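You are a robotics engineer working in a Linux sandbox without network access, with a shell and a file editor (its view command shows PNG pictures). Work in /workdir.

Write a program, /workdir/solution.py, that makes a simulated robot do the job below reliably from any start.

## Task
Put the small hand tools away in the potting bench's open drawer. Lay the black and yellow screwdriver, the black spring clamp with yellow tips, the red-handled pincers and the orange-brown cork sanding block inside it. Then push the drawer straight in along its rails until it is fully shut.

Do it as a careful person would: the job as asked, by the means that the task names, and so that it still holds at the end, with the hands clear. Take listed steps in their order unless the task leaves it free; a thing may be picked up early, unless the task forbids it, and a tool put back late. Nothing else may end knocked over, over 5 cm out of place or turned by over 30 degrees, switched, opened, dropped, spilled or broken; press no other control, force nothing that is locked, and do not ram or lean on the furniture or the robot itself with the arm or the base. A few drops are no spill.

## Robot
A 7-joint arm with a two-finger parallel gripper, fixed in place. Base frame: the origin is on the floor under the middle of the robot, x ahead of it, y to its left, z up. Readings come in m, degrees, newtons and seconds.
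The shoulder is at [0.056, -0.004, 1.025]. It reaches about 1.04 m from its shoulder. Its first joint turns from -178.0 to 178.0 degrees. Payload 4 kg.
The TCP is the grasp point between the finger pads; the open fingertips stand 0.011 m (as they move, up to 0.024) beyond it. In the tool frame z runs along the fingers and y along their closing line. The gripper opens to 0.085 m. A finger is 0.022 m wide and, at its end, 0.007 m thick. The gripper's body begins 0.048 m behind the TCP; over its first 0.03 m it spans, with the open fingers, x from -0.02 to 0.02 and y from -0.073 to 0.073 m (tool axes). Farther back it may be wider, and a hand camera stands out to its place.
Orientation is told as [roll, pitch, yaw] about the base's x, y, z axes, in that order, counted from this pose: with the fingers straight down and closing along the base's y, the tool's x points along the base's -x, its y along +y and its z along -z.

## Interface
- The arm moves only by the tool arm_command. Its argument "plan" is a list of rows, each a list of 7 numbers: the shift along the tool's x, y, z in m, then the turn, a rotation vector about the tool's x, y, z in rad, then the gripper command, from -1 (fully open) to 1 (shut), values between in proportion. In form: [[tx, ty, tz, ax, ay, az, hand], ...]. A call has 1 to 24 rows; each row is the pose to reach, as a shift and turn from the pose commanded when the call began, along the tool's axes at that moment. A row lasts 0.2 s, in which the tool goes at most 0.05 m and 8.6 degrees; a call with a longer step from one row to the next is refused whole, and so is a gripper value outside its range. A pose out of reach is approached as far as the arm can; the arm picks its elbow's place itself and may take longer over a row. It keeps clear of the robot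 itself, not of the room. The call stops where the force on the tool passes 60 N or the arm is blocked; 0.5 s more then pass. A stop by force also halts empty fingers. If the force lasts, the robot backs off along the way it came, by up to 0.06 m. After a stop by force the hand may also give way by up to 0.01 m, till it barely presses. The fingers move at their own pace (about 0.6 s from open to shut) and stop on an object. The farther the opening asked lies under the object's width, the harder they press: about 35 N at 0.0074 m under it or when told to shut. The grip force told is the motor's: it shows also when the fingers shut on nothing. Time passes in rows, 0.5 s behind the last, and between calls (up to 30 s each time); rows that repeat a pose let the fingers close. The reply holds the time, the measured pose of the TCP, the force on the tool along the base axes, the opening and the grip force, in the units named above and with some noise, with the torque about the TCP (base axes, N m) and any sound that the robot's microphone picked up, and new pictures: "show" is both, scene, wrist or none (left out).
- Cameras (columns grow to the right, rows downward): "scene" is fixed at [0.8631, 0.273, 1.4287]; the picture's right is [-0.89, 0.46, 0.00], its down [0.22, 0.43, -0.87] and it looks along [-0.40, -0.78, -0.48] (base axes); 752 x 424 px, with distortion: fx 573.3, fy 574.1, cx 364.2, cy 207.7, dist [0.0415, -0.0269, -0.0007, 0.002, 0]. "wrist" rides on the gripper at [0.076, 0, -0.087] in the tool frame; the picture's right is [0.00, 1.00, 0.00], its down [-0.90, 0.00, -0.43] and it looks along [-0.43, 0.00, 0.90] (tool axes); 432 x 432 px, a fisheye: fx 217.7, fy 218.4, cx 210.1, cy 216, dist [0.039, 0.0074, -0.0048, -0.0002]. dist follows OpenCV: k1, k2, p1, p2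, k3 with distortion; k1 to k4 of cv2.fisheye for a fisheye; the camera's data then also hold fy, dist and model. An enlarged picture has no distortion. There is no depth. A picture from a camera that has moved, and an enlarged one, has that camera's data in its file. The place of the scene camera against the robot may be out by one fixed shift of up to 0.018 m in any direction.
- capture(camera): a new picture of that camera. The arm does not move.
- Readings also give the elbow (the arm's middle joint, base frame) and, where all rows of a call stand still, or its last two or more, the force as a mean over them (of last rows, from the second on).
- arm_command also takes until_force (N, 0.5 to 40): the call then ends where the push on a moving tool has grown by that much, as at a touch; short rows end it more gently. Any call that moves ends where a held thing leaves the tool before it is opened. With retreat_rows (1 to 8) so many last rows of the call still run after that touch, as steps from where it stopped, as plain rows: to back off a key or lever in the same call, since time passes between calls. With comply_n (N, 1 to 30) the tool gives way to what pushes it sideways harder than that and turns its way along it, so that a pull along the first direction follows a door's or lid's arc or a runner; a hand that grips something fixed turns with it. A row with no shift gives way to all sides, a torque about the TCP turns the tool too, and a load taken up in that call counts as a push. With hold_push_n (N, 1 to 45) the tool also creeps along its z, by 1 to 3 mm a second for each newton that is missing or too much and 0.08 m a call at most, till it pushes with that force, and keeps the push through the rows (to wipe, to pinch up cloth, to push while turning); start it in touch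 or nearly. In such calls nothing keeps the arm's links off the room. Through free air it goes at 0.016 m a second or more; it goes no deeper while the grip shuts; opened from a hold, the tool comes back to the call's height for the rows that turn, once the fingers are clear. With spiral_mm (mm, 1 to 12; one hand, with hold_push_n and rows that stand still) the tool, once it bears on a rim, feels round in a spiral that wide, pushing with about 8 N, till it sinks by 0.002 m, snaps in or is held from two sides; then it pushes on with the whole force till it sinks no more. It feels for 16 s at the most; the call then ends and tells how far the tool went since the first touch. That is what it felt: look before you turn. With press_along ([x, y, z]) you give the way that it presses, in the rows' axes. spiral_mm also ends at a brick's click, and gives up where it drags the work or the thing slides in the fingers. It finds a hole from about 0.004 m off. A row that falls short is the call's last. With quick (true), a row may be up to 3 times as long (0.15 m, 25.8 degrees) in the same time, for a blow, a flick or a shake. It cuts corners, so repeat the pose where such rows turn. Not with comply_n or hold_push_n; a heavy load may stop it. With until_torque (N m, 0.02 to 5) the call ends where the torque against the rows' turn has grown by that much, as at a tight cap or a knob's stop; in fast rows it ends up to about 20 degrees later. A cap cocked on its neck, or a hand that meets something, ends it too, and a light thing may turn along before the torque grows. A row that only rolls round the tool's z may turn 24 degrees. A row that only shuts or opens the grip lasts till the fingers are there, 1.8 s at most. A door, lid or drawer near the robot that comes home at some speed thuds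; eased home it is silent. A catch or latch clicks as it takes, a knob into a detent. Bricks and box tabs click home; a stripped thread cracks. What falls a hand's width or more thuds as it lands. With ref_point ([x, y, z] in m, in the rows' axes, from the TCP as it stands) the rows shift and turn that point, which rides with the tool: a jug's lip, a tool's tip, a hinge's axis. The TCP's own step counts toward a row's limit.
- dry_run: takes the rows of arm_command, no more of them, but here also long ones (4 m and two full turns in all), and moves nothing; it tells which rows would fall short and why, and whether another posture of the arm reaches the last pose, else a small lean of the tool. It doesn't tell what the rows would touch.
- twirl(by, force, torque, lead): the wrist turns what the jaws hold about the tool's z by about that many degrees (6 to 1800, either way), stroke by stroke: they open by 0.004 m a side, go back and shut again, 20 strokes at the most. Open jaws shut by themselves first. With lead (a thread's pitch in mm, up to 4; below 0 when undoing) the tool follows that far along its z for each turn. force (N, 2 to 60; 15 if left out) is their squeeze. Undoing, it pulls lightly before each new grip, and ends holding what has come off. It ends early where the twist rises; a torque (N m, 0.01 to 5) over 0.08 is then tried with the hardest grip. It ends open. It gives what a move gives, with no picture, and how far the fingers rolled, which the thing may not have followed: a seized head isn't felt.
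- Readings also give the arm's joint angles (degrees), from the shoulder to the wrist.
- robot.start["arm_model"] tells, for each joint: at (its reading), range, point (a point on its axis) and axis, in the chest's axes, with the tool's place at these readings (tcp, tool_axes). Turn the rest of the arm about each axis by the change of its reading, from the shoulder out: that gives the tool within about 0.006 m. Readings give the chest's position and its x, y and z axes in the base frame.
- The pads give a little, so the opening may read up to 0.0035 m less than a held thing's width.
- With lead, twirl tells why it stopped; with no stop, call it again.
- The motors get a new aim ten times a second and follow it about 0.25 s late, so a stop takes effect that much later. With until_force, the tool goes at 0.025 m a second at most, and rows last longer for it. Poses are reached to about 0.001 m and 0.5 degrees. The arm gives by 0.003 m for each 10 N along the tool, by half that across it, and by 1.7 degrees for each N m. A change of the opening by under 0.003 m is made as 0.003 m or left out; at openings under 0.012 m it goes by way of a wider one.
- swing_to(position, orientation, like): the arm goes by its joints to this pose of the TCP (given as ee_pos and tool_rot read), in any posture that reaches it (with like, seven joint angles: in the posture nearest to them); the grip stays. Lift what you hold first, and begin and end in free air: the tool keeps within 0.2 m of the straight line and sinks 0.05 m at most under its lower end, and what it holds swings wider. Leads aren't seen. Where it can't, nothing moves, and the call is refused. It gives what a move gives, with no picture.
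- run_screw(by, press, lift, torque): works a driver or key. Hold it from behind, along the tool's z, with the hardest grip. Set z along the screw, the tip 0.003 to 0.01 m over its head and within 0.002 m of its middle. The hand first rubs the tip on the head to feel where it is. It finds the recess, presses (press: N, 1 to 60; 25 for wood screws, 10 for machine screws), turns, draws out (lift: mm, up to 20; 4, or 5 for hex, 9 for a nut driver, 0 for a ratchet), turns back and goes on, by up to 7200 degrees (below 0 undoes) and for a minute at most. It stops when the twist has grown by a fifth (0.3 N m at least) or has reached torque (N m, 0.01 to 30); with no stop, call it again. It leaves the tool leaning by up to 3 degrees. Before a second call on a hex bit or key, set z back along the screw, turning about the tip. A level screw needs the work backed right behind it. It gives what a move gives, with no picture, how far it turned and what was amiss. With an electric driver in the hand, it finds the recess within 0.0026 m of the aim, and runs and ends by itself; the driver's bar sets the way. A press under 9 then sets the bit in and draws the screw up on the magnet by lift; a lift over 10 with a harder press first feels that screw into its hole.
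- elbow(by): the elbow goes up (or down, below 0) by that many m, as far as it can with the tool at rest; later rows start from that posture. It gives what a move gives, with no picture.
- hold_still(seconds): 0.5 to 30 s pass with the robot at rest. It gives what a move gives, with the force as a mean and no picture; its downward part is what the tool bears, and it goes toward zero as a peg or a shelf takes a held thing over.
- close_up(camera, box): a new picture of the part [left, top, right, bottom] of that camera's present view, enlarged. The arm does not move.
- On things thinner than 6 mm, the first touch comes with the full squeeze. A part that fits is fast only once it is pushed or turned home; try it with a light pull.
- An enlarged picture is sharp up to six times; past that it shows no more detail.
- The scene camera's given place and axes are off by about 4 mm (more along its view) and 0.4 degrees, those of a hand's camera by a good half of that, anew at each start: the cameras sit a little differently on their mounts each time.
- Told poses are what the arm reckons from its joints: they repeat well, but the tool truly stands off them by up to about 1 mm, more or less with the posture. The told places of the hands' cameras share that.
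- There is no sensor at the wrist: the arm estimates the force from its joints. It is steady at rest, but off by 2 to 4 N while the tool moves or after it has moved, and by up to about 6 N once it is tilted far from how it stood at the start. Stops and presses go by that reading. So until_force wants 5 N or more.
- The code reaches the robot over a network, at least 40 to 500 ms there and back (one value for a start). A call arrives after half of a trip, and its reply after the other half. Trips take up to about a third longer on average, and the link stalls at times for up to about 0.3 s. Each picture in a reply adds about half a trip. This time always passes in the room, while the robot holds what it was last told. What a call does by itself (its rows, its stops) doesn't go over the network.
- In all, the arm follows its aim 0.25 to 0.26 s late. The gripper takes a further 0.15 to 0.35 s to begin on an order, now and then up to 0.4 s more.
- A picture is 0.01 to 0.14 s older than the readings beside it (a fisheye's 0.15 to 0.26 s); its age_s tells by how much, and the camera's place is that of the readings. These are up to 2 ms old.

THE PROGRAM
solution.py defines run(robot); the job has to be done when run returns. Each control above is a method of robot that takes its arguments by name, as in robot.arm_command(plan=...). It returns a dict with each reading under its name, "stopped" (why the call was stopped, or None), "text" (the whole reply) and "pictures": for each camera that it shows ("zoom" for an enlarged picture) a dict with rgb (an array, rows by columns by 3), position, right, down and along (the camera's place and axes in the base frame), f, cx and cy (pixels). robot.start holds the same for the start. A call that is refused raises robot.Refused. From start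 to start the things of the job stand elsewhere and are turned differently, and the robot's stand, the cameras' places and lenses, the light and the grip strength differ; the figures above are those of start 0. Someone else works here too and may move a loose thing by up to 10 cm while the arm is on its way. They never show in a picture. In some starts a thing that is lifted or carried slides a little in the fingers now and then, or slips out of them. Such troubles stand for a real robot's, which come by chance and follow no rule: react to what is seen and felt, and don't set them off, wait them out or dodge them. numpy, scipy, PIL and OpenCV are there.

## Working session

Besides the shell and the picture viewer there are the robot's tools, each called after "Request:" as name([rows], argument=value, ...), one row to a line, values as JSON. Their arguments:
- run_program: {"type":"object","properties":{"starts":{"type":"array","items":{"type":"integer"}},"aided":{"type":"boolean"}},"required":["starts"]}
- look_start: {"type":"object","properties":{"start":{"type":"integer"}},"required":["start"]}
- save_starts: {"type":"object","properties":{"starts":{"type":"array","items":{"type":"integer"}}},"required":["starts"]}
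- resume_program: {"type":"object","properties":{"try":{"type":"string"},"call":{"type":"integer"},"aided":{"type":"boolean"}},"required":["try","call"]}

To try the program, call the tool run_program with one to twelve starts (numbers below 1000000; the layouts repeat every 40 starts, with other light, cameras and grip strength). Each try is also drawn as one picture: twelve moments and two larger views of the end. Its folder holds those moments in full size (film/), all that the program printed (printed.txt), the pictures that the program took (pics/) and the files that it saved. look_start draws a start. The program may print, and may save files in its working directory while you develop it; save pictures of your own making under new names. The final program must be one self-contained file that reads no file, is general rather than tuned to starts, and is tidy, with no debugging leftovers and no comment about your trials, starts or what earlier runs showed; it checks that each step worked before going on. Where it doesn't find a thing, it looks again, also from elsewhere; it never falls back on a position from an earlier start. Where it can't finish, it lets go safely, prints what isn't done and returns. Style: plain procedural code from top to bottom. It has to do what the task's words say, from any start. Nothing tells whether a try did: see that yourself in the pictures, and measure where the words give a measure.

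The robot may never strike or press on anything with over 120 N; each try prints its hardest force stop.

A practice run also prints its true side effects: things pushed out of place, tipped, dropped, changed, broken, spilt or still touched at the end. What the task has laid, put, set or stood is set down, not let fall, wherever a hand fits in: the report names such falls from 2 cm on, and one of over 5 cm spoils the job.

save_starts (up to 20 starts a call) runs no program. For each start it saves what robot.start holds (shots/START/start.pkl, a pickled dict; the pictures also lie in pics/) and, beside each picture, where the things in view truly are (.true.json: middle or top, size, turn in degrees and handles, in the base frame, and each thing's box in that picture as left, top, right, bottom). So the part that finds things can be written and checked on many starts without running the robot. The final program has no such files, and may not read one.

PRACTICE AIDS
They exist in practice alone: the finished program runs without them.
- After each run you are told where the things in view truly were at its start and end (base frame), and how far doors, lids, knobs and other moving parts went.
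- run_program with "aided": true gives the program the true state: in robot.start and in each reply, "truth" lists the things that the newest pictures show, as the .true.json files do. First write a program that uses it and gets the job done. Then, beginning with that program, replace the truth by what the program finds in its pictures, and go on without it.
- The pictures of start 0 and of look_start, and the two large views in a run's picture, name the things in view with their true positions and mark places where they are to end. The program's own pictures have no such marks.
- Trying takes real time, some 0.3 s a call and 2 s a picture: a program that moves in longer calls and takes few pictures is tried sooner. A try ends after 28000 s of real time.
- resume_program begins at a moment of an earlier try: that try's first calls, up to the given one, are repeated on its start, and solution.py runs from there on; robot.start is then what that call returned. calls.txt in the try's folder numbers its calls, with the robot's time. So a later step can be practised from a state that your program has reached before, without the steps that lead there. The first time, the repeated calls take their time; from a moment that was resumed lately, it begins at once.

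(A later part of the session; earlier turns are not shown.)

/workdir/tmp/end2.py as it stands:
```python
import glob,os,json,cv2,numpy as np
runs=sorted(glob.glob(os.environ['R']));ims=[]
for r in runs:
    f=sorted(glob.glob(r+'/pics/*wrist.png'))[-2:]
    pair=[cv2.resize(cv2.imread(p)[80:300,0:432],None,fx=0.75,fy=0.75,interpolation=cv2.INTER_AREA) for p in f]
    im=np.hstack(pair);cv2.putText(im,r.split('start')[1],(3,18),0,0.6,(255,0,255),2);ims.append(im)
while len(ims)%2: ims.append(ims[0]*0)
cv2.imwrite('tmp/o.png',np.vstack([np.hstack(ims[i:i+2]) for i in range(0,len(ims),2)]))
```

Request:
run_program(starts=[220,221,222,223,224,225,226,227,228,229], aided=false)

```text
start 220: the program ran to its end; ended at 328 s after 106 calls; force stops 0; side effects: none; picture: runs/036_start220/film.png
truly, at the start (base frame, m): cross-head screwdriver middle [0.566, 0.454, 0.893], turned 33.0 degrees; left potting bench drawer inside top [0.483, 0.382, 0.727], turned -45.0 degrees; spring clamp middle [0.677, 0.338, 0.892], turned 92.0 degrees; pincers middle [0.8, 0.197, 0.887], turned -113.0 degrees; sanding block middle [0.465, 0.501, 0.895], turned 32.0 degrees; left potting bench drawer middle [0.414, 0.314, 0.759], slid to 0.3 (shut 0.0, open 0.385); vice screw bar middle [0.239, 0.55, 0.926], turned to 0.0 degrees (shut 0.0, open 200.0); vice jaw middle [0.292, 0.603, 0.95], slid to 0.0 (shut 0.0, open 0.08)
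truly, at the end (base frame, m): left potting bench drawer middle [0.627, 0.526, 0.759], slid to 0.0 (shut 0.0, open 0.385); vice screw bar middle [0.239, 0.55, 0.926], turned to 0.0 degrees (shut 0.0, open 200.0); vice jaw middle [0.292, 0.603, 0.95], slid to 0.0 (shut 0.0, open 0.08)
truly, parts that move: left potting bench drawer slides from 0 (shut) to 385 (open) mm: 300 at the start, -0 to 300 on the way, 0 at the end; vice screw bar turns from 0 (shut) to 200 (open) degrees: 0 at the start, 0 to 0 on the way, 0 at the end; vice jaw slides from 0 (shut) to 80 (open) mm: 0 at the start, 0 to 0 on the way, 0 at the end; pincers handle turns from 0 (shut) to 35 (open) degrees: 0 at the start, 0 to 0 on the way, 0 at the end; right potting bench drawer slides from 0 (shut) to 385 (open) mm: 0 at the start, 0 to 0 on the way, 0 at the end
The four tools are in the drawer and it is shut.

start 221: the program ran to its end; ended at 371 s after 122 calls; force stops 0; side effects: none; picture: runs/036_start221/film.png
truly, at the start (base frame, m): cross-head screwdriver middle [0.593, 0.527, 0.893], turned -126.0 degrees; left potting bench drawer inside top [0.483, 0.382, 0.727], turned -45.0 degrees; spring clamp middle [0.625, 0.421, 0.892], turned -159.0 degrees; pincers middle [0.783, 0.202, 0.887], turned -164.0 degrees; sanding block middle [0.547, 0.626, 0.895], turned -59.0 degrees; left potting bench drawer middle [0.414, 0.314, 0.759], slid to 0.3 (shut 0.0, open 0.385); masking tape middle [0.527, 0.186, 0.739], turned -45.0 degrees; folding rule middle [0.308, 0.377, 0.744], turned -45.0 degrees; pencil middle [0.371, 0.412, 0.731], turned -45.0 degrees; vice screw bar middle [0.239, 0.55, 0.926], turned to 0.0 degrees (shut 0.0, open 200.0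); pincers handle middle [0.784, 0.218, 0.887], turned to 0.0 degrees (shut 0.0, open 35.0); vice jaw middle [0.292, 0.603, 0.95], slid to 0.0 (shut 0.0, open 0.08)
truly, at the end (base frame, m): left potting bench drawer middle [0.627, 0.526, 0.759], slid to 0.0 (shut 0.0, open 0.385); vice screw bar middle [0.239, 0.55, 0.926], turned to 0.0 degrees (shut 0.0, open 200.0); vice jaw middle [0.292, 0.603, 0.95], slid to 0.0 (shut 0.0, open 0.08)
truly, parts that move: left potting bench drawer slides from 0 (shut) to 385 (open) mm: 300 at the start, -0 to 300 on the way, 0 at the end; vice screw bar turns from 0 (shut) to 200 (open) degrees: 0 at the start, 0 to 0 on the way, 0 at the end; pincers handle turns from 0 (shut) to 35 (open) degrees: 0 at the start, 0 to 0 on the way, 0 at the end; vice jaw slides from 0 (shut) to 80 (open) mm: 0 at the start, 0 to 0 on the way, 0 at the end
The four tools are in the drawer and it is shut.

start 222: the program ran to its end; ended at 325 s after 112 calls; force stops 0; side effects: none; picture: runs/036_start222/film.png
truly, at the start (base frame, m): cross-head screwdriver middle [0.615, 0.506, 0.893], turned -108.0 degrees; left potting bench drawer inside top [0.483, 0.382, 0.727], turned -45.0 degrees; spring clamp middle [0.711, 0.425, 0.892], turned -130.0 degrees; pincers middle [0.78, 0.21, 0.887], turned -149.0 degrees; sanding block middle [0.504, 0.628, 0.895], turned 111.0 degrees; left potting bench drawer middle [0.414, 0.314, 0.759], slid to 0.3 (shut 0.0, open 0.385); vice screw bar middle [0.239, 0.55, 0.926], turned to 0.0 degrees (shut 0.0, open 200.0); vice jaw middle [0.292, 0.603, 0.95], slid to 0.0 (shut 0.0, open 0.08); folding rule middle [0.308, 0.377, 0.744], turned -45.0 degrees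; pencil middle [0.371, 0.412, 0.731], turned -45.0 degrees
truly, at the end (base frame, m): left potting bench drawer middle [0.627, 0.526, 0.759], slid to 0.0 (shut 0.0, open 0.385); vice screw bar middle [0.239, 0.55, 0.926], turned to 0.0 degrees (shut 0.0, open 200.0); vice jaw middle [0.292, 0.603, 0.95], slid to 0.0 (shut 0.0, open 0.08)
truly, parts that move: left potting bench drawer slides from 0 (shut) to 385 (open) mm: 300 at the start, -0 to 300 on the way, 0 at the end; vice screw bar turns from 0 (shut) to 200 (open) degrees: 0 at the start, 0 to 0 on the way, 0 at the end; vice jaw slides from 0 (shut) to 80 (open) mm: 0 at the start, 0 to 0 on the way, 0 at the end; pincers handle turns from 0 (shut) to 35 (open) degrees: -0 at the start, -0 to -0 on the way, 0 at the end; right potting bench drawer slides from 0 (shut) to 385 (open) mm: 0 at the start, 0 to 0 on the way, 0 at the end
The four tools are in the drawer and it is shut.

start 223: the program ran to its end; ended at 475 s after 133 calls; force stops 0; side effects: none; picture: runs/036_start223/film.png
truly, at the start (base frame, m): cross-head screwdriver middle [0.592, 0.621, 0.893], turned -43.0 degrees; left potting bench drawer inside top [0.483, 0.382, 0.727], turned -45.0 degrees; spring clamp middle [0.689, 0.475, 0.892], turned -103.0 degrees; pincers middle [0.744, 0.332, 0.887], turned -138.0 degrees; sanding block middle [0.566, 0.409, 0.895], turned -44.0 degrees; left potting bench drawer middle [0.414, 0.314, 0.759], slid to 0.3 (shut 0.0, open 0.385); vice screw bar middle [0.239, 0.55, 0.926], turned to 0.0 degrees (shut 0.0, open 200.0); vice jaw middle [0.292, 0.603, 0.95], slid to 0.0 (shut 0.0, open 0.08); folding rule middle [0.308, 0.377, 0.744], turned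 -45.0 degrees
truly, at the end (base frame, m): left potting bench drawer middle [0.627, 0.526, 0.759], slid to 0.0 (shut 0.0, open 0.385); vice screw bar middle [0.239, 0.55, 0.926], turned to 0.0 degrees (shut 0.0, open 200.0); vice jaw middle [0.292, 0.603, 0.95], slid to 0.0 (shut 0.0, open 0.08)
truly, parts that move: left potting bench drawer slides from 0 (shut) to 385 (open) mm: 300 at the start, -0 to 300 on the way, 0 at the end; vice screw bar turns from 0 (shut) to 200 (open) degrees: 0 at the start, 0 to 0 on the way, 0 at the end; vice jaw slides from 0 (shut) to 80 (open) mm: 0 at the start, 0 to 0 on the way, 0 at the end; pincers handle turns from 0 (shut) to 35 (open) degrees: 0 at the start, 0 to 0.1 on the way, 0.1 at the end
The screwdriver slipped out of the fingers.
The four tools are in the drawer and it is shut.

start 224: the program ran to its end; ended at 350 s after 122 calls; force stops 0; side effects: none; picture: runs/036_start224/film.png
truly, at the start (base frame, m): cross-head screwdriver middle [0.851, -0.089, 0.893], turned -80.0 degrees; left potting bench drawer inside top [0.612, -0.171, 0.727], turned -90.0 degrees; spring clamp middle [0.772, -0.366, 0.892], turned 87.0 degrees; pincers middle [0.7, -0.547, 0.887], turned 16.0 degrees; sanding block middle [0.736, -0.067, 0.895], turned 152.0 degrees; left potting bench drawer middle [0.515, -0.171, 0.759], slid to 0.3 (shut 0.0, open 0.385); vice screw bar middle [0.558, 0.12, 0.926], turned to 0.0 degrees (shut 0.0, open 200.0); vice jaw middle [0.633, 0.12, 0.95], slid to 0.0 (shut 0.0, open 0.08)
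truly, at the end (base frame, m): left potting bench drawer middle [0.815, -0.171, 0.759], slid to 0.0 (shut 0.0, open 0.385); vice screw bar middle [0.558, 0.12, 0.926], turned to 0.0 degrees (shut 0.0, open 200.0); vice jaw middle [0.633, 0.12, 0.95], slid to 0.0 (shut 0.0, open 0.08)
truly, parts that move: left potting bench drawer slides from 0 (shut) to 385 (open) mm: 300 at the start, -0 to 300 on the way, 0 at the end; vice screw bar turns from 0 (shut) to 200 (open) degrees: 0 at the start, 0 to 0 on the way, 0 at the end; vice jaw slides from 0 (shut) to 80 (open) mm: 0 at the start, 0 to 0 on the way, 0 at the end; pincers handle turns from 0 (shut) to 35 (open) degrees: 0 at the start, 0 to 0 on the way, 0 at the end; right potting bench drawer slides from 0 (shut) to 385 (open) mm: 0 at the start, 0 to 0 on the way, 0 at the end
The four tools are in the drawer and it is shut.

start 225: the program ran to its end; ended at 329 s after 104 calls; force stops 0; side effects: none; picture: runs/036_start225/film.png
truly, at the start (base frame, m): cross-head screwdriver middle [0.795, 0.082, 0.893], turned 157.0 degrees; left potting bench drawer inside top [0.612, 0.029, 0.727], turned -90.0 degrees; spring clamp middle [0.696, -0.04, 0.892], turned 153.0 degrees; pincers middle [0.72, -0.217, 0.887], turned -126.0 degrees; sanding block middle [0.734, 0.194, 0.895], turned 0.0 degrees; left potting bench drawer middle [0.515, 0.029, 0.759], slid to 0.3 (shut 0.0, open 0.385); vice screw bar middle [0.558, 0.32, 0.926], turned to 0.0 degrees (shut 0.0, open 200.0); vice jaw middle [0.633, 0.32, 0.95], slid to 0.0 (shut 0.0, open 0.08); folding rule middle [0.484, 0.149, 0.744], turned -90.0 degrees; pencil middle [0.554, 0.129, 0.731], turned -90.0 degrees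; masking tape middle [0.504, -0.141, 0.739], turned -90.0 degrees; pincers handle middle [0.711, -0.203, 0.887], turned to 0.0 degrees (shut 0.0, open 35.0)
truly, at the end (base frame, m): left potting bench drawer middle [0.815, 0.029, 0.759], slid to 0.0 (shut 0.0, open 0.385); vice screw bar middle [0.558, 0.32, 0.926], turned to 0.0 degrees (shut 0.0, open 200.0); vice jaw middle [0.633, 0.32, 0.95], slid to 0.0 (shut 0.0, open 0.08)
truly, parts that move: left potting bench drawer slides from 0 (shut) to 385 (open) mm: 300 at the start, -0 to 300 on the way, 0 at the end; vice screw bar turns from 0 (shut) to 200 (open) degrees: 0 at the start, 0 to 0 on the way, 0 at the end; vice jaw slides from 0 (shut) to 80 (open) mm: 0 at the start, 0 to 0 on the way, 0 at the end; pincers handle turns from 0 (shut) to 35 (open) degrees: 0 at the start, 0 to 0 on the way, 0 at the end
The four tools are in the drawer and it is shut.

start 226: the program ran to its end; ended at 389 s after 121 calls; force stops 0; side effects: none; picture: runs/036_start226/film.png
truly, at the start (base frame, m): cross-head screwdriver middle [0.698, 0.084, 0.893], turned 91.0 degrees; left potting bench drawer inside top [0.662, 0.079, 0.727], turned -90.0 degrees; spring clamp middle [0.833, 0.099, 0.892], turned 147.0 degrees; pincers middle [0.735, -0.234, 0.887], turned 170.0 degrees; sanding block middle [0.888, 0.244, 0.895], turned 95.0 degrees; left potting bench drawer middle [0.565, 0.079, 0.759], slid to 0.3 (shut 0.0, open 0.385); masking tape middle [0.554, -0.091, 0.739], turned -90.0 degrees; pincers handle middle [0.744, -0.22, 0.887], turned to 0.0 degrees (shut 0.0, open 35.0); folding rule middle [0.534, 0.199, 0.744], turned -90.0 degrees; pencil middle [0.604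, 0.179, 0.731], turned -90.0 degrees; vice screw bar middle [0.608, 0.37, 0.926], turned to 0.0 degrees (shut 0.0, open 200.0)
truly, at the end (base frame, m): left potting bench drawer middle [0.865, 0.079, 0.759], slid to 0.0 (shut 0.0, open 0.385); vice screw bar middle [0.608, 0.37, 0.926], turned to 0.0 degrees (shut 0.0, open 200.0); vice jaw middle [0.683, 0.37, 0.95], slid to 0.0 (shut 0.0, open 0.08)
truly, parts that move: left potting bench drawer slides from 0 (shut) to 385 (open) mm: 300 at the start, -0 to 300 on the way, 0 at the end; pincers handle turns from 0 (shut) to 35 (open) degrees: 0 at the start, 0 to 0 on the way, 0 at the end; vice screw bar turns from 0 (shut) to 200 (open) degrees: 0 at the start, 0 to 0 on the way, 0 at the end; vice jaw slides from 0 (shut) to 80 (open) mm: 0 at the start, 0 to 0 on the way, 0 at the end; right potting bench drawer slides from 0 (shut) to 385 (open) mm: 0 at the start, 0 to 0 on the way, 0 at the end
The pincers slipped out of the fingers.
The four tools are in the drawer and it is shut.

start 227: the program ran to its end; ended at 322 s after 97 calls; force stops 0; side effects: none; picture: runs/036_start227/film.png
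truly, at the start (base frame, m): cross-head screwdriver middle [0.894, 0.264, 0.893], turned 68.0 degrees; left potting bench drawer inside top [0.662, 0.129, 0.727], turned -90.0 degrees; spring clamp middle [0.747, 0.001, 0.892], turned -9.0 degrees; pincers middle [0.749, -0.106, 0.887], turned -20.0 degrees; sanding block middle [0.75, 0.196, 0.895], turned -154.0 degrees; left potting bench drawer middle [0.565, 0.129, 0.759], slid to 0.3 (shut 0.0, open 0.385); vice screw bar middle [0.608, 0.42, 0.926], turned to 0.0 degrees (shut 0.0, open 200.0); vice jaw middle [0.683, 0.42, 0.95], slid to 0.0 (shut 0.0, open 0.08); folding rule middle [0.534, 0.249, 0.744], turned -90.0 degrees
truly, at the end (base frame, m): left potting bench drawer middle [0.865, 0.129, 0.759], slid to -0.0 (shut 0.0, open 0.385); vice screw bar middle [0.608, 0.42, 0.926], turned to 0.0 degrees (shut 0.0, open 200.0); vice jaw middle [0.683, 0.42, 0.95], slid to 0.0 (shut 0.0, open 0.08)
truly, parts that move: left potting bench drawer slides from 0 (shut) to 385 (open) mm: 300 at the start, -0 to 300 on the way, -0 at the end; vice screw bar turns from 0 (shut) to 200 (open) degrees: 0 at the start, 0 to 0 on the way, 0 at the end; vice jaw slides from 0 (shut) to 80 (open) mm: 0 at the start, 0 to 0 on the way, 0 at the end; pincers handle turns from 0 (shut) to 35 (open) degrees: 0 at the start, 0 to 0 on the way, -0 at the end
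The four tools are in the drawer and it is shut.

start 228: the program ran to its end; ended at 322 s after 99 calls; force stops 0; side effects: none; picture: runs/036_start228/film.png
truly, at the start (base frame, m): cross-head screwdriver middle [0.414, 0.6, 0.893], turned 163.0 degrees; left potting bench drawer inside top [0.342, 0.524, 0.727], turned -45.0 degrees; spring clamp middle [0.61, 0.543, 0.892], turned 179.0 degrees; pincers middle [0.731, 0.203, 0.887], turned 148.0 degrees; sanding block middle [0.318, 0.7, 0.895], turned 45.0 degrees; left potting bench drawer middle [0.273, 0.455, 0.759], slid to 0.3 (shut 0.0, open 0.385); masking tape middle [0.385, 0.327, 0.739], turned -45.0 degrees
truly, at the end (base frame, m): left potting bench drawer middle [0.485, 0.667, 0.759], slid to 0.0 (shut 0.0, open 0.385); vice screw bar middle [0.098, 0.691, 0.926], turned to 0.0 degrees (shut 0.0, open 200.0); vice jaw middle [0.15, 0.744, 0.95], slid to 0.0 (shut 0.0, open 0.08)
truly, parts that move: left potting bench drawer slides from 0 (shut) to 385 (open) mm: 300 at the start, -0 to 300 on the way, 0 at the end; vice screw bar turns from 0 (shut) to 200 (open) degrees: 0 at the start, 0 to 0 on the way, 0 at the end; vice jaw slides from 0 (shut) to 80 (open) mm: 0 at the start, 0 to 0 on the way, 0 at the end; pincers handle turns from 0 (shut) to 35 (open) degrees: 0 at the start, 0 to 0 on the way, 0 at the end; right potting bench drawer slides from 0 (shut) to 385 (open) mm: 0 at the start, 0 to 0 on the way, 0 at the end
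The four tools are in the drawer and it is shut.

start 229: the program ran to its end; ended at 390 s after 124 calls; force stops 0; side effects: none; picture: runs/036_start229/film.png
truly, at the start (base frame, m): cross-head screwdriver middle [0.788, 0.014, 0.893], turned -127.0 degrees; left potting bench drawer inside top [0.712, 0.079, 0.727], turned -90.0 degrees; spring clamp middle [0.838, -0.141, 0.892], turned 10.0 degrees; pincers middle [0.766, -0.323, 0.887], turned 107.0 degrees; sanding block middle [0.878, 0.207, 0.895], turned 105.0 degrees; left potting bench drawer middle [0.615, 0.079, 0.759], slid to 0.3 (shut 0.0, open 0.385); vice screw bar middle [0.658, 0.37, 0.926], turned to 0.0 degrees (shut 0.0, open 200.0); vice jaw middle [0.733, 0.37, 0.95], slid to 0.0 (shut 0.0, open 0.08); folding rule middle [0.584, 0.199, 0.744], turned -90.0 degrees; pencil middle [0.654, 0.179, 0.731], turned -90.0 degrees
truly, at the end (base frame, m): left potting bench drawer middle [0.915, 0.079, 0.759], slid to 0.0 (shut 0.0, open 0.385); vice screw bar middle [0.658, 0.37, 0.926], turned to 0.0 degrees (shut 0.0, open 200.0); vice jaw middle [0.733, 0.37, 0.95], slid to 0.0 (shut 0.0, open 0.08)
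truly, parts that move: left potting bench drawer slides from 0 (shut) to 385 (open) mm: 300 at the start, -0 to 300 on the way, 0 at the end; vice screw bar turns from 0 (shut) to 200 (open) degrees: 0 at the start, 0 to 0 on the way, 0 at the end; vice jaw slides from 0 (shut) to 80 (open) mm: 0 at the start, 0 to 0 on the way, 0 at the end; pincers handle turns from 0 (shut) to 35 (open) degrees: 0 at the start, 0 to 0 on the way, 0 at the end; right potting bench drawer slides from 0 (shut) to 385 (open) mm: 0 at the start, 0 to 0 on the way, 0 at the end
The four tools are in the drawer and it is shut.
```

Request:
run_program(starts=[230,231,232,233,234,235,236,237,238,239], aided=false)

```text
start 230: the program ran to its end; ended at 426 s after 128 calls; force stops 0; side effects: none; picture: runs/037_start230/film.png
truly, at the start (base frame, m): cross-head screwdriver middle [0.824, 0.288, 0.893], turned 98.0 degrees; left potting bench drawer inside top [0.612, 0.129, 0.727], turned -90.0 degrees; spring clamp middle [0.737, 0.039, 0.892], turned -146.0 degrees; pincers middle [0.679, -0.22, 0.887], turned 66.0 degrees; sanding block middle [0.714, 0.229, 0.895], turned -78.0 degrees; left potting bench drawer middle [0.515, 0.129, 0.759], slid to 0.3 (shut 0.0, open 0.385); masking tape middle [0.504, -0.041, 0.739], turned -90.0 degrees; pincers handle middle [0.69, -0.232, 0.887], turned to 0.0 degrees (shut 0.0, open 35.0)
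truly, at the end (base frame, m): left potting bench drawer middle [0.815, 0.129, 0.759], slid to 0.0 (shut 0.0, open 0.385); vice screw bar middle [0.558, 0.42, 0.926], turned to 0.0 degrees (shut 0.0, open 200.0); vice jaw middle [0.633, 0.42, 0.95], slid to 0.0 (shut 0.0, open 0.08)
truly, parts that move: left potting bench drawer slides from 0 (shut) to 385 (open) mm: 300 at the start, -0 to 300 on the way, 0 at the end; pincers handle turns from 0 (shut) to 35 (open) degrees: 0 at the start, 0 to 0.2 on the way, 0.2 at the end; vice screw bar turns from 0 (shut) to 200 (open) degrees: 0 at the start, 0 to 0 on the way, 0 at the end; vice jaw slides from 0 (shut) to 80 (open) mm: 0 at the start, 0 to 0 on the way, 0 at the end; right potting bench drawer slides from 0 (shut) to 385 (open) mm: 0 at the start, 0 to 0 on the way, 0 at the end
The sanding block slipped out of the fingers.
The sanding block slipped out of the fingers.
The four tools are in the drawer and it is shut.

start 231: the program ran to its end; ended at 466 s after 143 calls; force stops 0; side effects: none; picture: runs/037_start231/film.png
truly, at the start (base frame, m): cross-head screwdriver middle [0.597, 0.64, 0.893], turned 27.0 degrees; left potting bench drawer inside top [0.483, 0.524, 0.727], turned -45.0 degrees; spring clamp middle [0.636, 0.568, 0.892], turned 45.0 degrees; pincers middle [0.671, 0.412, 0.887], turned 174.0 degrees; sanding block middle [0.49, 0.726, 0.895], turned -30.0 degrees; left potting bench drawer middle [0.414, 0.455, 0.759], slid to 0.3 (shut 0.0, open 0.385)
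truly, at the end (base frame, m): left potting bench drawer middle [0.627, 0.667, 0.759], slid to 0.0 (shut 0.0, open 0.385); vice screw bar middle [0.239, 0.691, 0.926], turned to 0.0 degrees (shut 0.0, open 200.0); vice jaw middle [0.292, 0.744, 0.95], slid to 0.0 (shut 0.0, open 0.08)
truly, parts that move: left potting bench drawer slides from 0 (shut) to 385 (open) mm: 300 at the start, -0 to 300 on the way, 0 at the end; pincers handle turns from 0 (shut) to 35 (open) degrees: 0 at the start, 0 to 0 on the way, 0 at the end; vice screw bar turns from 0 (shut) to 200 (open) degrees: 0 at the start, 0 to 0 on the way, 0 at the end; vice jaw slides from 0 (shut) to 80 (open) mm: 0 at the start, 0 to 0 on the way, 0 at the end
The four tools are in the drawer and it is shut.

start 232: the program ran to its end; ended at 393 s after 118 calls; force stops 0; side effects: none; picture: runs/037_start232/film.png
truly, at the start (base frame, m): cross-head screwdriver middle [0.688, 0.002, 0.893], turned -108.0 degrees; left potting bench drawer inside top [0.612, -0.071, 0.727], turned -90.0 degrees; spring clamp middle [0.771, -0.244, 0.892], turned -77.0 degrees; pincers middle [0.665, -0.318, 0.887], turned 82.0 degrees; sanding block middle [0.817, 0.05, 0.895], turned -149.0 degrees; left potting bench drawer middle [0.515, -0.071, 0.759], slid to 0.3 (shut 0.0, open 0.385); pincers handle middle [0.679, -0.326, 0.887], turned to 0.0 degrees (shut 0.0, open 35.0); masking tape middle [0.504, -0.241, 0.739], turned -90.0 degrees; folding rule middle [0.484, 0.049, 0.744], turned -90.0 degrees; vice screw bar middle [0.558, 0.22, 0.926], turned to 0.0 degrees (shut 0.0, open 200.0); pencil middle [0.554, 0.029, 0.731], turned -90.0 degrees; vice jaw middle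 [0.633, 0.22, 0.95], slid to 0.0 (shut 0.0, open 0.08)
truly, at the end (base frame, m): left potting bench drawer middle [0.815, -0.071, 0.759], slid to 0.0 (shut 0.0, open 0.385); vice screw bar middle [0.558, 0.22, 0.926], turned to 0.0 degrees (shut 0.0, open 200.0); vice jaw middle [0.633, 0.22, 0.95], slid to 0.0 (shut 0.0, open 0.08)
truly, parts that move: left potting bench drawer slides from 0 (shut) to 385 (open) mm: 300 at the start, -0 to 300 on the way, 0 at the end; pincers handle turns from 0 (shut) to 35 (open) degrees: 0 at the start, 0 to 0 on the way, 0 at the end; vice screw bar turns from 0 (shut) to 200 (open) degrees: 0 at the start, 0 to 0 on the way, 0 at the end; vice jaw slides from 0 (shut) to 80 (open) mm: 0 at the start, 0 to 0 on the way, 0 at the end
The screwdriver slipped out of the fingers.
The four tools are in the drawer and it is shut.

start 233: the program ran to its end; ended at 356 s after 105 calls; force stops 0; side effects: none; picture: runs/037_start233/film.png
truly, at the start (base frame, m): cross-head screwdriver middle [0.567, -0.637, 0.893], turned -132.0 degrees; left potting bench drawer inside top [0.312, -0.554, 0.727], turned -135.0 degrees; spring clamp middle [0.358, -0.761, 0.892], turned 122.0 degrees; pincers middle [0.187, -0.802, 0.887], turned -56.0 degrees; sanding block middle [0.481, -0.578, 0.895], turned -53.0 degrees; left potting bench drawer middle [0.243, -0.485, 0.759], slid to 0.3 (shut 0.0, open 0.385); vice screw bar middle [0.479, -0.309, 0.926], turned to 0.0 degrees (shut 0.0, open 200.0); vice jaw middle [0.532, -0.362, 0.95], slid to 0.0 (shut 0.0, open 0.08)
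truly, at the end (base frame, m): left potting bench drawer middle [0.456, -0.697, 0.759], slid to 0.0 (shut 0.0, open 0.385); vice screw bar middle [0.479, -0.309, 0.926], turned to 0.0 degrees (shut 0.0, open 200.0); vice jaw middle [0.532, -0.362, 0.95], slid to 0.0 (shut 0.0, open 0.08)
truly, parts that move: left potting bench drawer slides from 0 (shut) to 385 (open) mm: 300 at the start, -0 to 300 on the way, 0 at the end; vice screw bar turns from 0 (shut) to 200 (open) degrees: 0 at the start, 0 to 0 on the way, 0 at the end; vice jaw slides from 0 (shut) to 80 (open) mm: 0 at the start, 0 to 0 on the way, 0 at the end; pincers handle turns from 0 (shut) to 35 (open) degrees: -0 at the start, -0 to -0 on the way, 0 at the end
The four tools are in the drawer and it is shut.

start 234: the program ran to its end; ended at 382 s after 110 calls; force stops 0; side effects: none; picture: runs/037_start234/film.png
truly, at the start (base frame, m): cross-head screwdriver middle [0.56, -0.592, 0.893], turned 53.0 degrees; left potting bench drawer inside top [0.312, -0.554, 0.727], turned -135.0 degrees; spring clamp middle [0.268, -0.709, 0.892], turned 142.0 degrees; pincers middle [0.144, -0.837, 0.887], turned 166.0 degrees; sanding block middle [0.43, -0.721, 0.895], turned -75.0 degrees; left potting bench drawer middle [0.243, -0.485, 0.759], slid to 0.3 (shut 0.0, open 0.385); vice screw bar middle [0.479, -0.309, 0.926], turned to 0.0 degrees (shut 0.0, open 200.0); vice jaw middle [0.532, -0.362, 0.95], slid to 0.0 (shut 0.0, open 0.08); folding rule middle [0.306, -0.378, 0.744], turned -135.0 degrees
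truly, at the end (base frame, m): left potting bench drawer middle [0.456, -0.697, 0.759], slid to 0.0 (shut 0.0, open 0.385); vice screw bar middle [0.479, -0.309, 0.926], turned to 0.0 degrees (shut 0.0, open 200.0); vice jaw middle [0.532, -0.362, 0.95], slid to 0.0 (shut 0.0, open 0.08)
truly, parts that move: left potting bench drawer slides from 0 (shut) to 385 (open) mm: 300 at the start, -0 to 300 on the way, 0 at the end; vice screw bar turns from 0 (shut) to 200 (open) degrees: 0 at the start, 0 to 0 on the way, 0 at the end; vice jaw slides from 0 (shut) to 80 (open) mm: 0 at the start, 0 to 0 on the way, 0 at the end; pincers handle turns from 0 (shut) to 35 (open) degrees: 0 at the start, 0 to 1.4 on the way, 1.4 at the end; right potting bench drawer slides from 0 (shut) to 385 (open) mm: 0 at the start, 0 to 0 on the way, 0 at the end
The four tools are in the drawer and it is shut.

start 235: the program ran to its end; ended at 465 s after 136 calls; force stops 0; side effects: none; picture: runs/037_start235/film.png
truly, at the start (base frame, m): cross-head screwdriver middle [0.8, 0.1, 0.893], turned 0.0 degrees; left potting bench drawer inside top [0.662, 0.079, 0.727], turned -90.0 degrees; spring clamp middle [0.833, 0.027, 0.892], turned 170.0 degrees; pincers middle [0.701, -0.315, 0.887], turned 83.0 degrees; sanding block middle [0.737, 0.232, 0.895], turned -153.0 degrees; left potting bench drawer middle [0.565, 0.079, 0.759], slid to 0.3 (shut 0.0, open 0.385); masking tape middle [0.554, -0.091, 0.739], turned -90.0 degrees; pincers handle middle [0.715, -0.323, 0.887], turned to 0.0 degrees (shut 0.0, open 35.0)
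truly, at the end (base frame, m): left potting bench drawer middle [0.865, 0.079, 0.759], slid to 0.0 (shut 0.0, open 0.385); vice screw bar middle [0.608, 0.37, 0.926], turned to 0.0 degrees (shut 0.0, open 200.0); vice jaw middle [0.683, 0.37, 0.95], slid to 0.0 (shut 0.0, open 0.08)
truly, parts that move: left potting bench drawer slides from 0 (shut) to 385 (open) mm: 300 at the start, -0 to 300 on the way, 0 at the end; pincers handle turns from 0 (shut) to 35 (open) degrees: 0 at the start, 0 to 0 on the way, 0 at the end; vice screw bar turns from 0 (shut) to 200 (open) degrees: 0 at the start, 0 to 0 on the way, 0 at the end; vice jaw slides from 0 (shut) to 80 (open) mm: 0 at the start, 0 to 0 on the way, 0 at the end; right potting bench drawer slides from 0 (shut) to 385 (open) mm: 0 at the start, 0 to 0 on the way, 0 at the end
The sanding block is set back to be gripped anew.
The four tools are in the drawer and it is shut.

start 236: the program ran to its end; ended at 349 s after 108 calls; force stops 0; side effects: none; picture: runs/037_start236/film.png
truly, at the start (base frame, m): cross-head screwdriver middle [0.632, -0.407, 0.893], turned 157.0 degrees; left potting bench drawer inside top [0.524, -0.341, 0.727], turned -135.0 degrees; spring clamp middle [0.532, -0.539, 0.892], turned 22.0 degrees; pincers middle [0.355, -0.577, 0.887], turned -125.0 degrees; sanding block middle [0.712, -0.312, 0.895], turned 154.0 degrees; left potting bench drawer middle [0.455, -0.273, 0.759], slid to 0.3 (shut 0.0, open 0.385); pincers handle middle [0.346, -0.564, 0.887], turned to 0.0 degrees (shut 0.0, open 35.0)
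truly, at the end (base frame, m): left potting bench drawer middle [0.668, -0.485, 0.759], slid to 0.0 (shut 0.0, open 0.385); vice screw bar middle [0.691, -0.097, 0.926], turned to 0.0 degrees (shut 0.0, open 200.0); vice jaw middle [0.744, -0.15, 0.95], slid to 0.0 (shut 0.0, open 0.08)
truly, parts that move: left potting bench drawer slides from 0 (shut) to 385 (open) mm: 300 at the start, -0 to 300 on the way, 0 at the end; pincers handle turns from 0 (shut) to 35 (open) degrees: 0 at the start, 0 to 0 on the way, 0 at the end; vice screw bar turns from 0 (shut) to 200 (open) degrees: 0 at the start, 0 to 0 on the way, 0 at the end; vice jaw slides from 0 (shut) to 80 (open) mm: 0 at the start, 0 to 0 on the way, 0 at the end
The four tools are in the drawer and it is shut.

start 237: the program ran to its end; ended at 519 s after 170 calls; force stops 0; side effects: none; picture: runs/037_start237/film.png
truly, at the start (base frame, m): cross-head screwdriver middle [0.859, 0.012, 0.893], turned -52.0 degrees; left potting bench drawer inside top [0.662, 0.079, 0.727], turned -90.0 degrees; spring clamp middle [0.736, -0.029, 0.892], turned -85.0 degrees; pincers middle [0.833, -0.169, 0.887], turned 7.0 degrees; sanding block middle [0.85, 0.181, 0.895], turned -158.0 degrees; left potting bench drawer middle [0.565, 0.079, 0.759], slid to 0.3 (shut 0.0, open 0.385); vice screw bar middle [0.608, 0.37, 0.926], turned to 0.0 degrees (shut 0.0, open 200.0); vice jaw middle [0.683, 0.37, 0.95], slid to 0.0 (shut 0.0, open 0.08)
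truly, at the end (base frame, m): left potting bench drawer middle [0.865, 0.079, 0.759], slid to 0.0 (shut 0.0, open 0.385); vice screw bar middle [0.608, 0.37, 0.926], turned to 0.0 degrees (shut 0.0, open 200.0); vice jaw middle [0.683, 0.37, 0.95], slid to 0.0 (shut 0.0, open 0.08)
truly, parts that move: left potting bench drawer slides from 0 (shut) to 385 (open) mm: 300 at the start, -0 to 300 on the way, 0 at the end; vice screw bar turns from 0 (shut) to 200 (open) degrees: 0 at the start, 0 to 0 on the way, 0 at the end; vice jaw slides from 0 (shut) to 80 (open) mm: 0 at the start, 0 to 0 on the way, 0 at the end; pincers handle turns from 0 (shut) to 35 (open) degrees: 0 at the start, 0 to 0 on the way, 0 at the end; right potting bench drawer slides from 0 (shut) to 385 (open) mm: 0 at the start, 0 to 0 on the way, 0 at the end
The spring clamp slipped out of the fingers.
The sanding block is set back to be gripped anew.
The sanding block is set back to be gripped anew.
The four tools are in the drawer and it is shut.

start 238: the program ran to its end; ended at 363 s after 110 calls; force stops 0; side effects: none; picture: runs/037_start238/film.png
truly, at the start (base frame, m): cross-head screwdriver middle [0.666, 0.492, 0.893], turned 124.0 degrees; left potting bench drawer inside top [0.624, 0.17, 0.727], turned -45.0 degrees; spring clamp middle [0.726, 0.235, 0.892], turned 38.0 degrees; pincers middle [0.875, 0.12, 0.887], turned -108.0 degrees; sanding block middle [0.621, 0.348, 0.895], turned -43.0 degrees; left potting bench drawer middle [0.556, 0.102, 0.759], slid to 0.3 (shut 0.0, open 0.385); vice screw bar middle [0.38, 0.338, 0.926], turned to 0.0 degrees (shut 0.0, open 200.0)
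truly, at the end (base frame, m): left potting bench drawer middle [0.768, 0.314, 0.759], slid to 0.0 (shut 0.0, open 0.385); vice screw bar middle [0.38, 0.338, 0.926], turned to 0.0 degrees (shut 0.0, open 200.0); vice jaw middle [0.433, 0.391, 0.95], slid to 0.0 (shut 0.0, open 0.08)
truly, parts that move: left potting bench drawer slides from 0 (shut) to 385 (open) mm: 300 at the start, -0 to 300 on the way, 0 at the end; vice screw bar turns from 0 (shut) to 200 (open) degrees: 0 at the start, 0 to 0 on the way, 0 at the end; pincers handle turns from 0 (shut) to 35 (open) degrees: 0 at the start, 0 to 0 on the way, -0 at the end; vice jaw slides from 0 (shut) to 80 (open) mm: 0 at the start, 0 to 0 on the way, 0 at the end; right potting bench drawer slides from 0 (shut) to 385 (open) mm: 0 at the start, 0 to 0 on the way, 0 at the end
The four tools are in the drawer and it is shut.

start 239: the program ran to its end; ended at 339 s after 99 calls; force stops 0; side effects: none; picture: runs/037_start239/film.png
truly, at the start (base frame, m): cross-head screwdriver middle [0.801, 0.07, 0.893], turned -167.0 degrees; left potting bench drawer inside top [0.612, 0.029, 0.727], turned -90.0 degrees; spring clamp middle [0.704, -0.088, 0.892], turned -1.0 degrees; pincers middle [0.656, -0.319, 0.887], turned 80.0 degrees; sanding block middle [0.796, 0.17, 0.895], turned -177.0 degrees; left potting bench drawer middle [0.515, 0.029, 0.759], slid to 0.3 (shut 0.0, open 0.385)
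truly, at the end (base frame, m): left potting bench drawer middle [0.815, 0.029, 0.759], slid to 0.0 (shut 0.0, open 0.385); vice screw bar middle [0.558, 0.32, 0.926], turned to 0.0 degrees (shut 0.0, open 200.0); vice jaw middle [0.633, 0.32, 0.95], slid to 0.0 (shut 0.0, open 0.08)
truly, parts that move: left potting bench drawer slides from 0 (shut) to 385 (open) mm: 300 at the start, -0 to 300 on the way, 0 at the end; pincers handle turns from 0 (shut) to 35 (open) degrees: 0 at the start, 0 to 0 on the way, -0 at the end; vice screw bar turns from 0 (shut) to 200 (open) degrees: 0 at the start, 0 to 0 on the way, 0 at the end; vice jaw slides from 0 (shut) to 80 (open) mm: 0 at the start, 0 to 0 on the way, 0 at the end; right potting bench drawer slides from 0 (shut) to 385 (open) mm: 0 at the start, 0 to 0 on the way, 0 at the end
The four tools are in the drawer and it is shut.
```

```bash
cd /workdir && for n in 35 36 37; do R="runs/0$n*" python3 - < tmp/end2.py; cp tmp/o.png tmp/o$n.png; done; cmp solution.py final_v2.py && echo same; grep -c "slipped" runs/03[4-7]*/printed.txt | grep -v ':0' | tr '\n' ' '; echo; grep -c "set back" runs/03[4-7]*/printed.txt | grep -v ':0'; grep -l "Not done\|refused" runs/03[4-7]*/printed.txt
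```

```text
same
runs/034_start204/printed.txt:1 runs/034_start206/printed.txt:1 runs/035_start217/printed.txt:1 runs/035_start219/printed.txt:1 runs/036_start223/printed.txt:1 runs/036_start226/printed.txt:1 runs/037_start230/printed.txt:2 runs/037_start232/printed.txt:1 runs/037_start237/printed.txt:1 
runs/037_start235/printed.txt:1
runs/037_start237/printed.txt:2
```

View /workdir/tmp/o35.png

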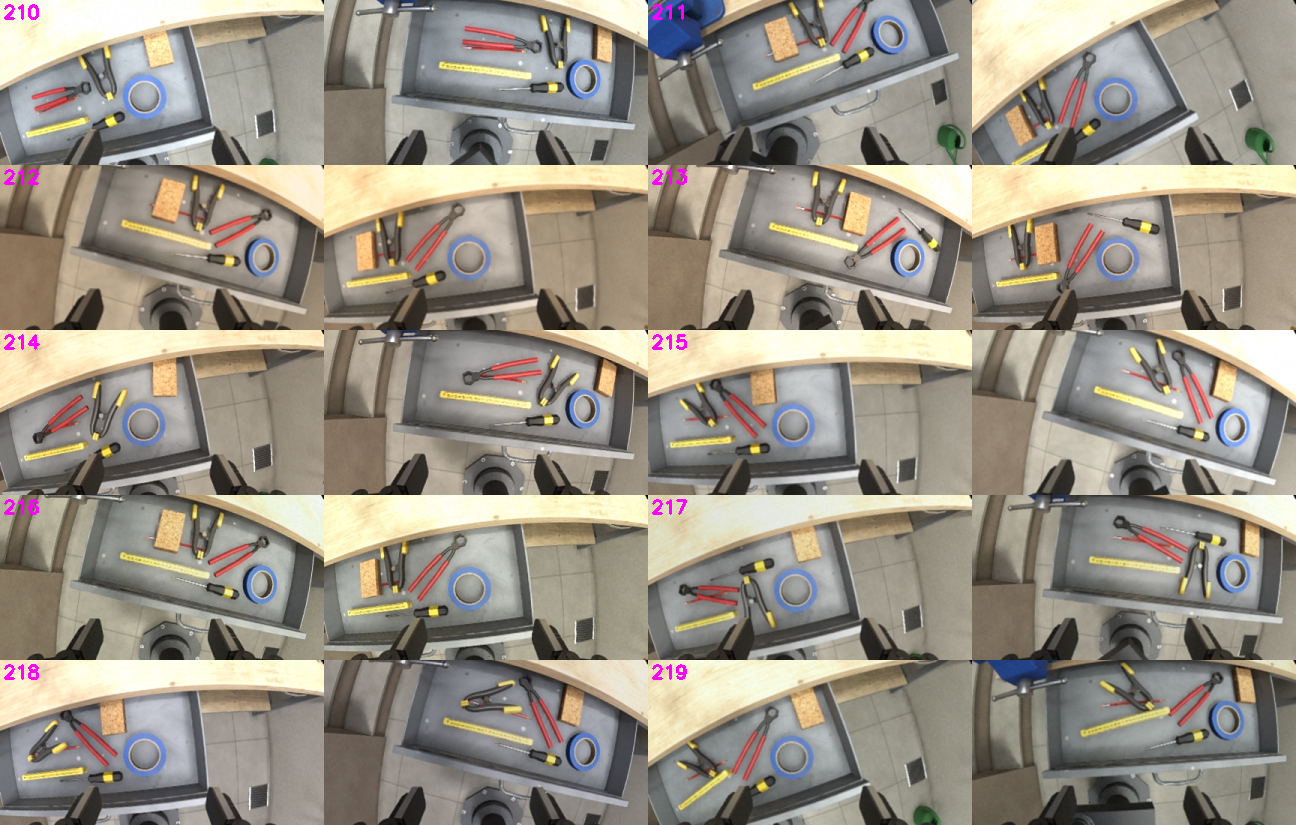

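View /workdir/tmp/o36.png

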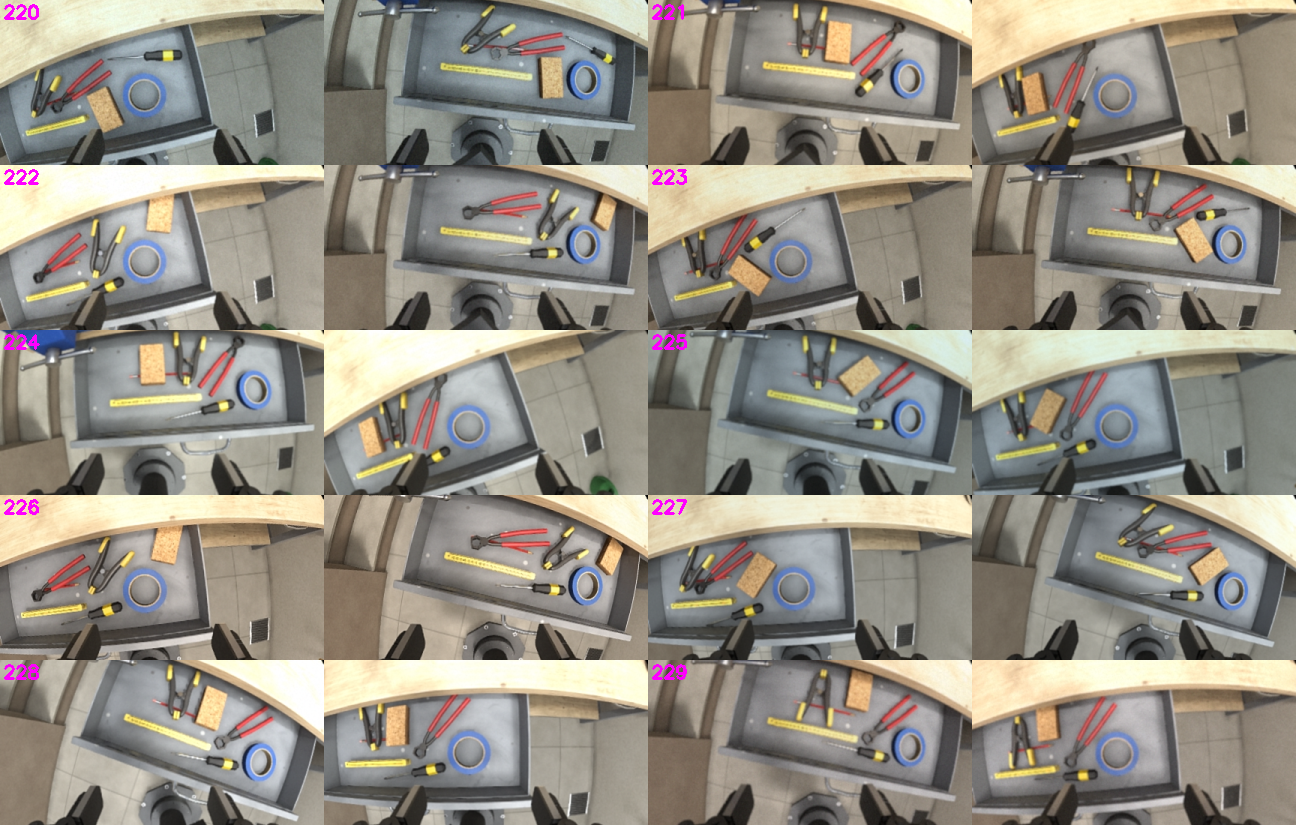

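View /workdir/tmp/o37.png

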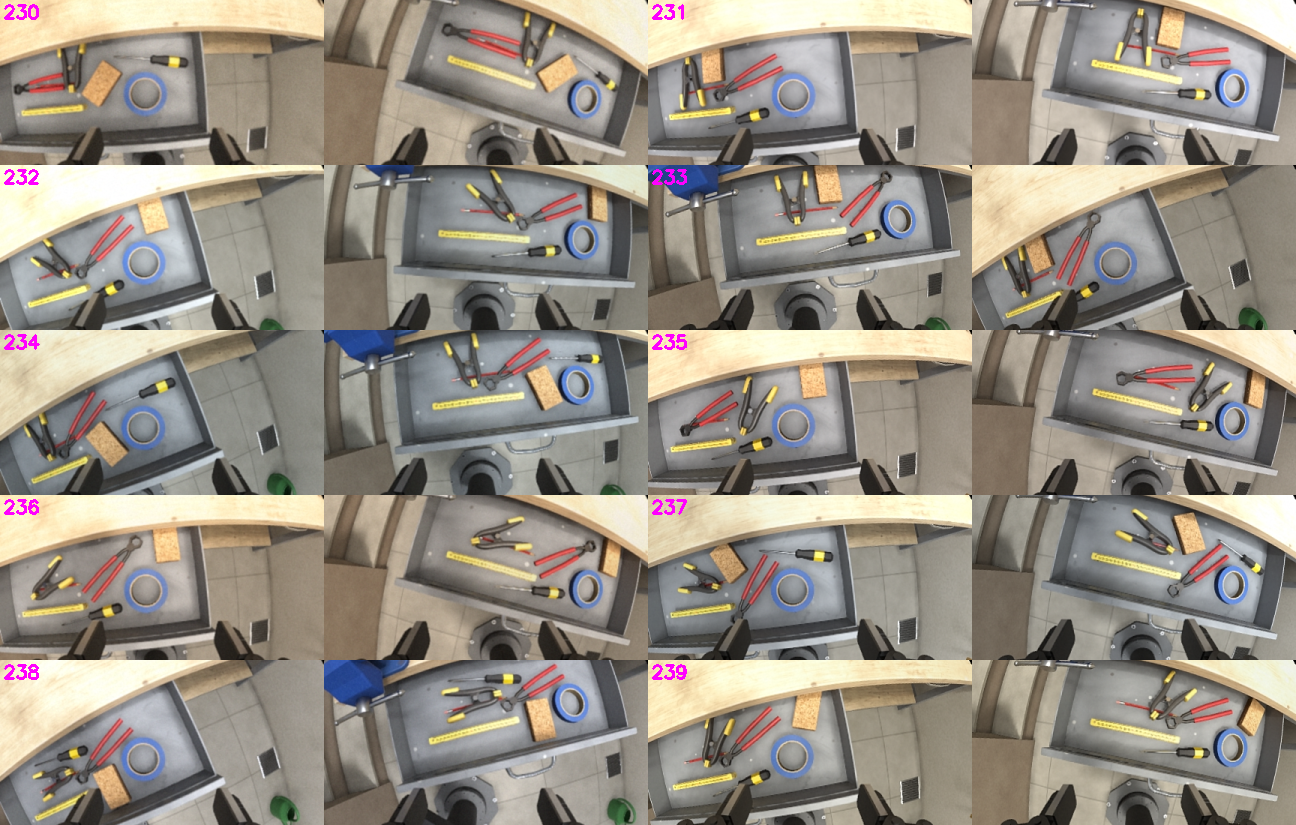

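```bash
cd /workdir && cmp solution.py final_v2.py && echo same && wc -l solution.py && python -m py_compile solution.py && grep -nE "open\(|imwrite|\.save\(|truth|pickle|start [0-9]" solution.py; ls -d runs/*219* ; d=$(ls -d runs/*219* | tail -1); ls $d $d/pics; cat $d/printed.txt
```

```text
same
1665 solution.py
runs/035_start219
runs/035_start219:
calls.txt
film
film.png
pics
printed.txt
solution.py

runs/035_start219/pics:
000_scene.json
000_scene.png
000_wrist.json
000_wrist.png
003_wrist.json
003_wrist.png
005_wrist.json
005_wrist.png
008_wrist.json
008_wrist.png
010_wrist.json
010_wrist.png
013_wrist.json
013_wrist.png
016_wrist.json
016_wrist.png
025_wrist.json
025_wrist.png
028_wrist.json
028_wrist.png
031_wrist.json
031_wrist.png
036_wrist.json
036_wrist.png
039_wrist.json
039_wrist.png
050_wrist.json
050_wrist.png
052_wrist.json
052_wrist.png
055_wrist.json
055_wrist.png
057_wrist.json
057_wrist.png
062_wrist.json
062_wrist.png
066_wrist.json
066_wrist.png
076_wrist.json
076_wrist.png
079_wrist.json
079_wrist.png
081_wrist.json
081_wrist.png
090_wrist.json
090_wrist.png
095_wrist.json
095_wrist.png
097_wrist.json
097_wrist.png
105_wrist.json
105_wrist.png
108_wrist.json
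108_wrist.png
110_wrist.json
110_wrist.png
115_wrist.json
115_wrist.png
117_wrist.json
117_wrist.png
126_wrist.json
126_wrist.png
129_wrist.json
129_wrist.png
131_wrist.json
131_wrist.png
134_wrist.json
134_wrist.png
138_wrist.json
138_wrist.png
140_wrist.json
140_wrist.png
149_wrist.json
149_wrist.png
152_wrist.json
152_wrist.png
The pincers slipped out of the fingers.
The four tools are in the drawer and it is shut.
```

```bash
cd /workdir && cut -c1-170 runs/035_start219/calls.txt | sed -n 74,135p; python - <<'E'
from PIL import Image, ImageDraw
import glob
fs=sorted(glob.glob('runs/035_start219/pics/*_wrist.png'))
W=288
cols=7
rows=(len(fs)+cols-1)//cols
im=Image.new('RGB',(W*cols,W*rows))
for i,f in enumerate(fs):
    t=Image.open(f).convert('RGB').resize((W,W))
    ImageDraw.Draw(t).text((4,4),f.split('/')[-1][:3],fill=(255,0,255))
    im.paste(t,((i%cols)*W,(i//cols)*W))
im.save('/tmp/s219_all.png')
E
```

```text
74 257.2 s arm_command
75 257.6 s capture
76 261.2 s arm_command
77 263.4 s arm_command
78 265.3 s arm_command
79 267.3 s hold_still
80 269.0 s arm_command
81 270.9 s arm_command
82 271.3 s capture
83 279.6 s arm_command
84 280.1 s capture
85 286.2 s arm_command
86 286.6 s capture
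87 290.2 s arm_command
88 292.5 s arm_command
89 294.4 s arm_command
90 294.9 s capture
91 300.9 s arm_command
92 301.3 s capture
93 308.8 s arm_command
94 311.9 s arm_command
95 316.6 s arm_command
96 318.1 s arm_command
97 319.4 s arm_command
98 321.9 s arm_command
99 324.1 s arm_command
100 324.6 s capture
101 328.5 s arm_command
102 328.9 s capture
103 344.3 s arm_command
104 344.8 s capture
105 349.0 s arm_command
106 349.4 s capture
107 353.0 s arm_command
108 355.3 s arm_command
109 357.2 s arm_command
110 357.7 s capture
111 362.2 s arm_command
112 362.6 s capture
113 370.0 s arm_command
114 373.6 s arm_command
115 378.2 s arm_command
116 379.8 s arm_command
117 381.5 s arm_command
118 383.8 s arm_command
119 389.0 s arm_command
120 389.5 s capture
121 392.5 s arm_command
122 392.9 s capture
123 403.0 s arm_command
124 410.8 s arm_command
125 416.7 s arm_command
126 423.1 s arm_command
127 427.7 s arm_command
128 429.5 s arm_command
129 431.8 s arm_command
```

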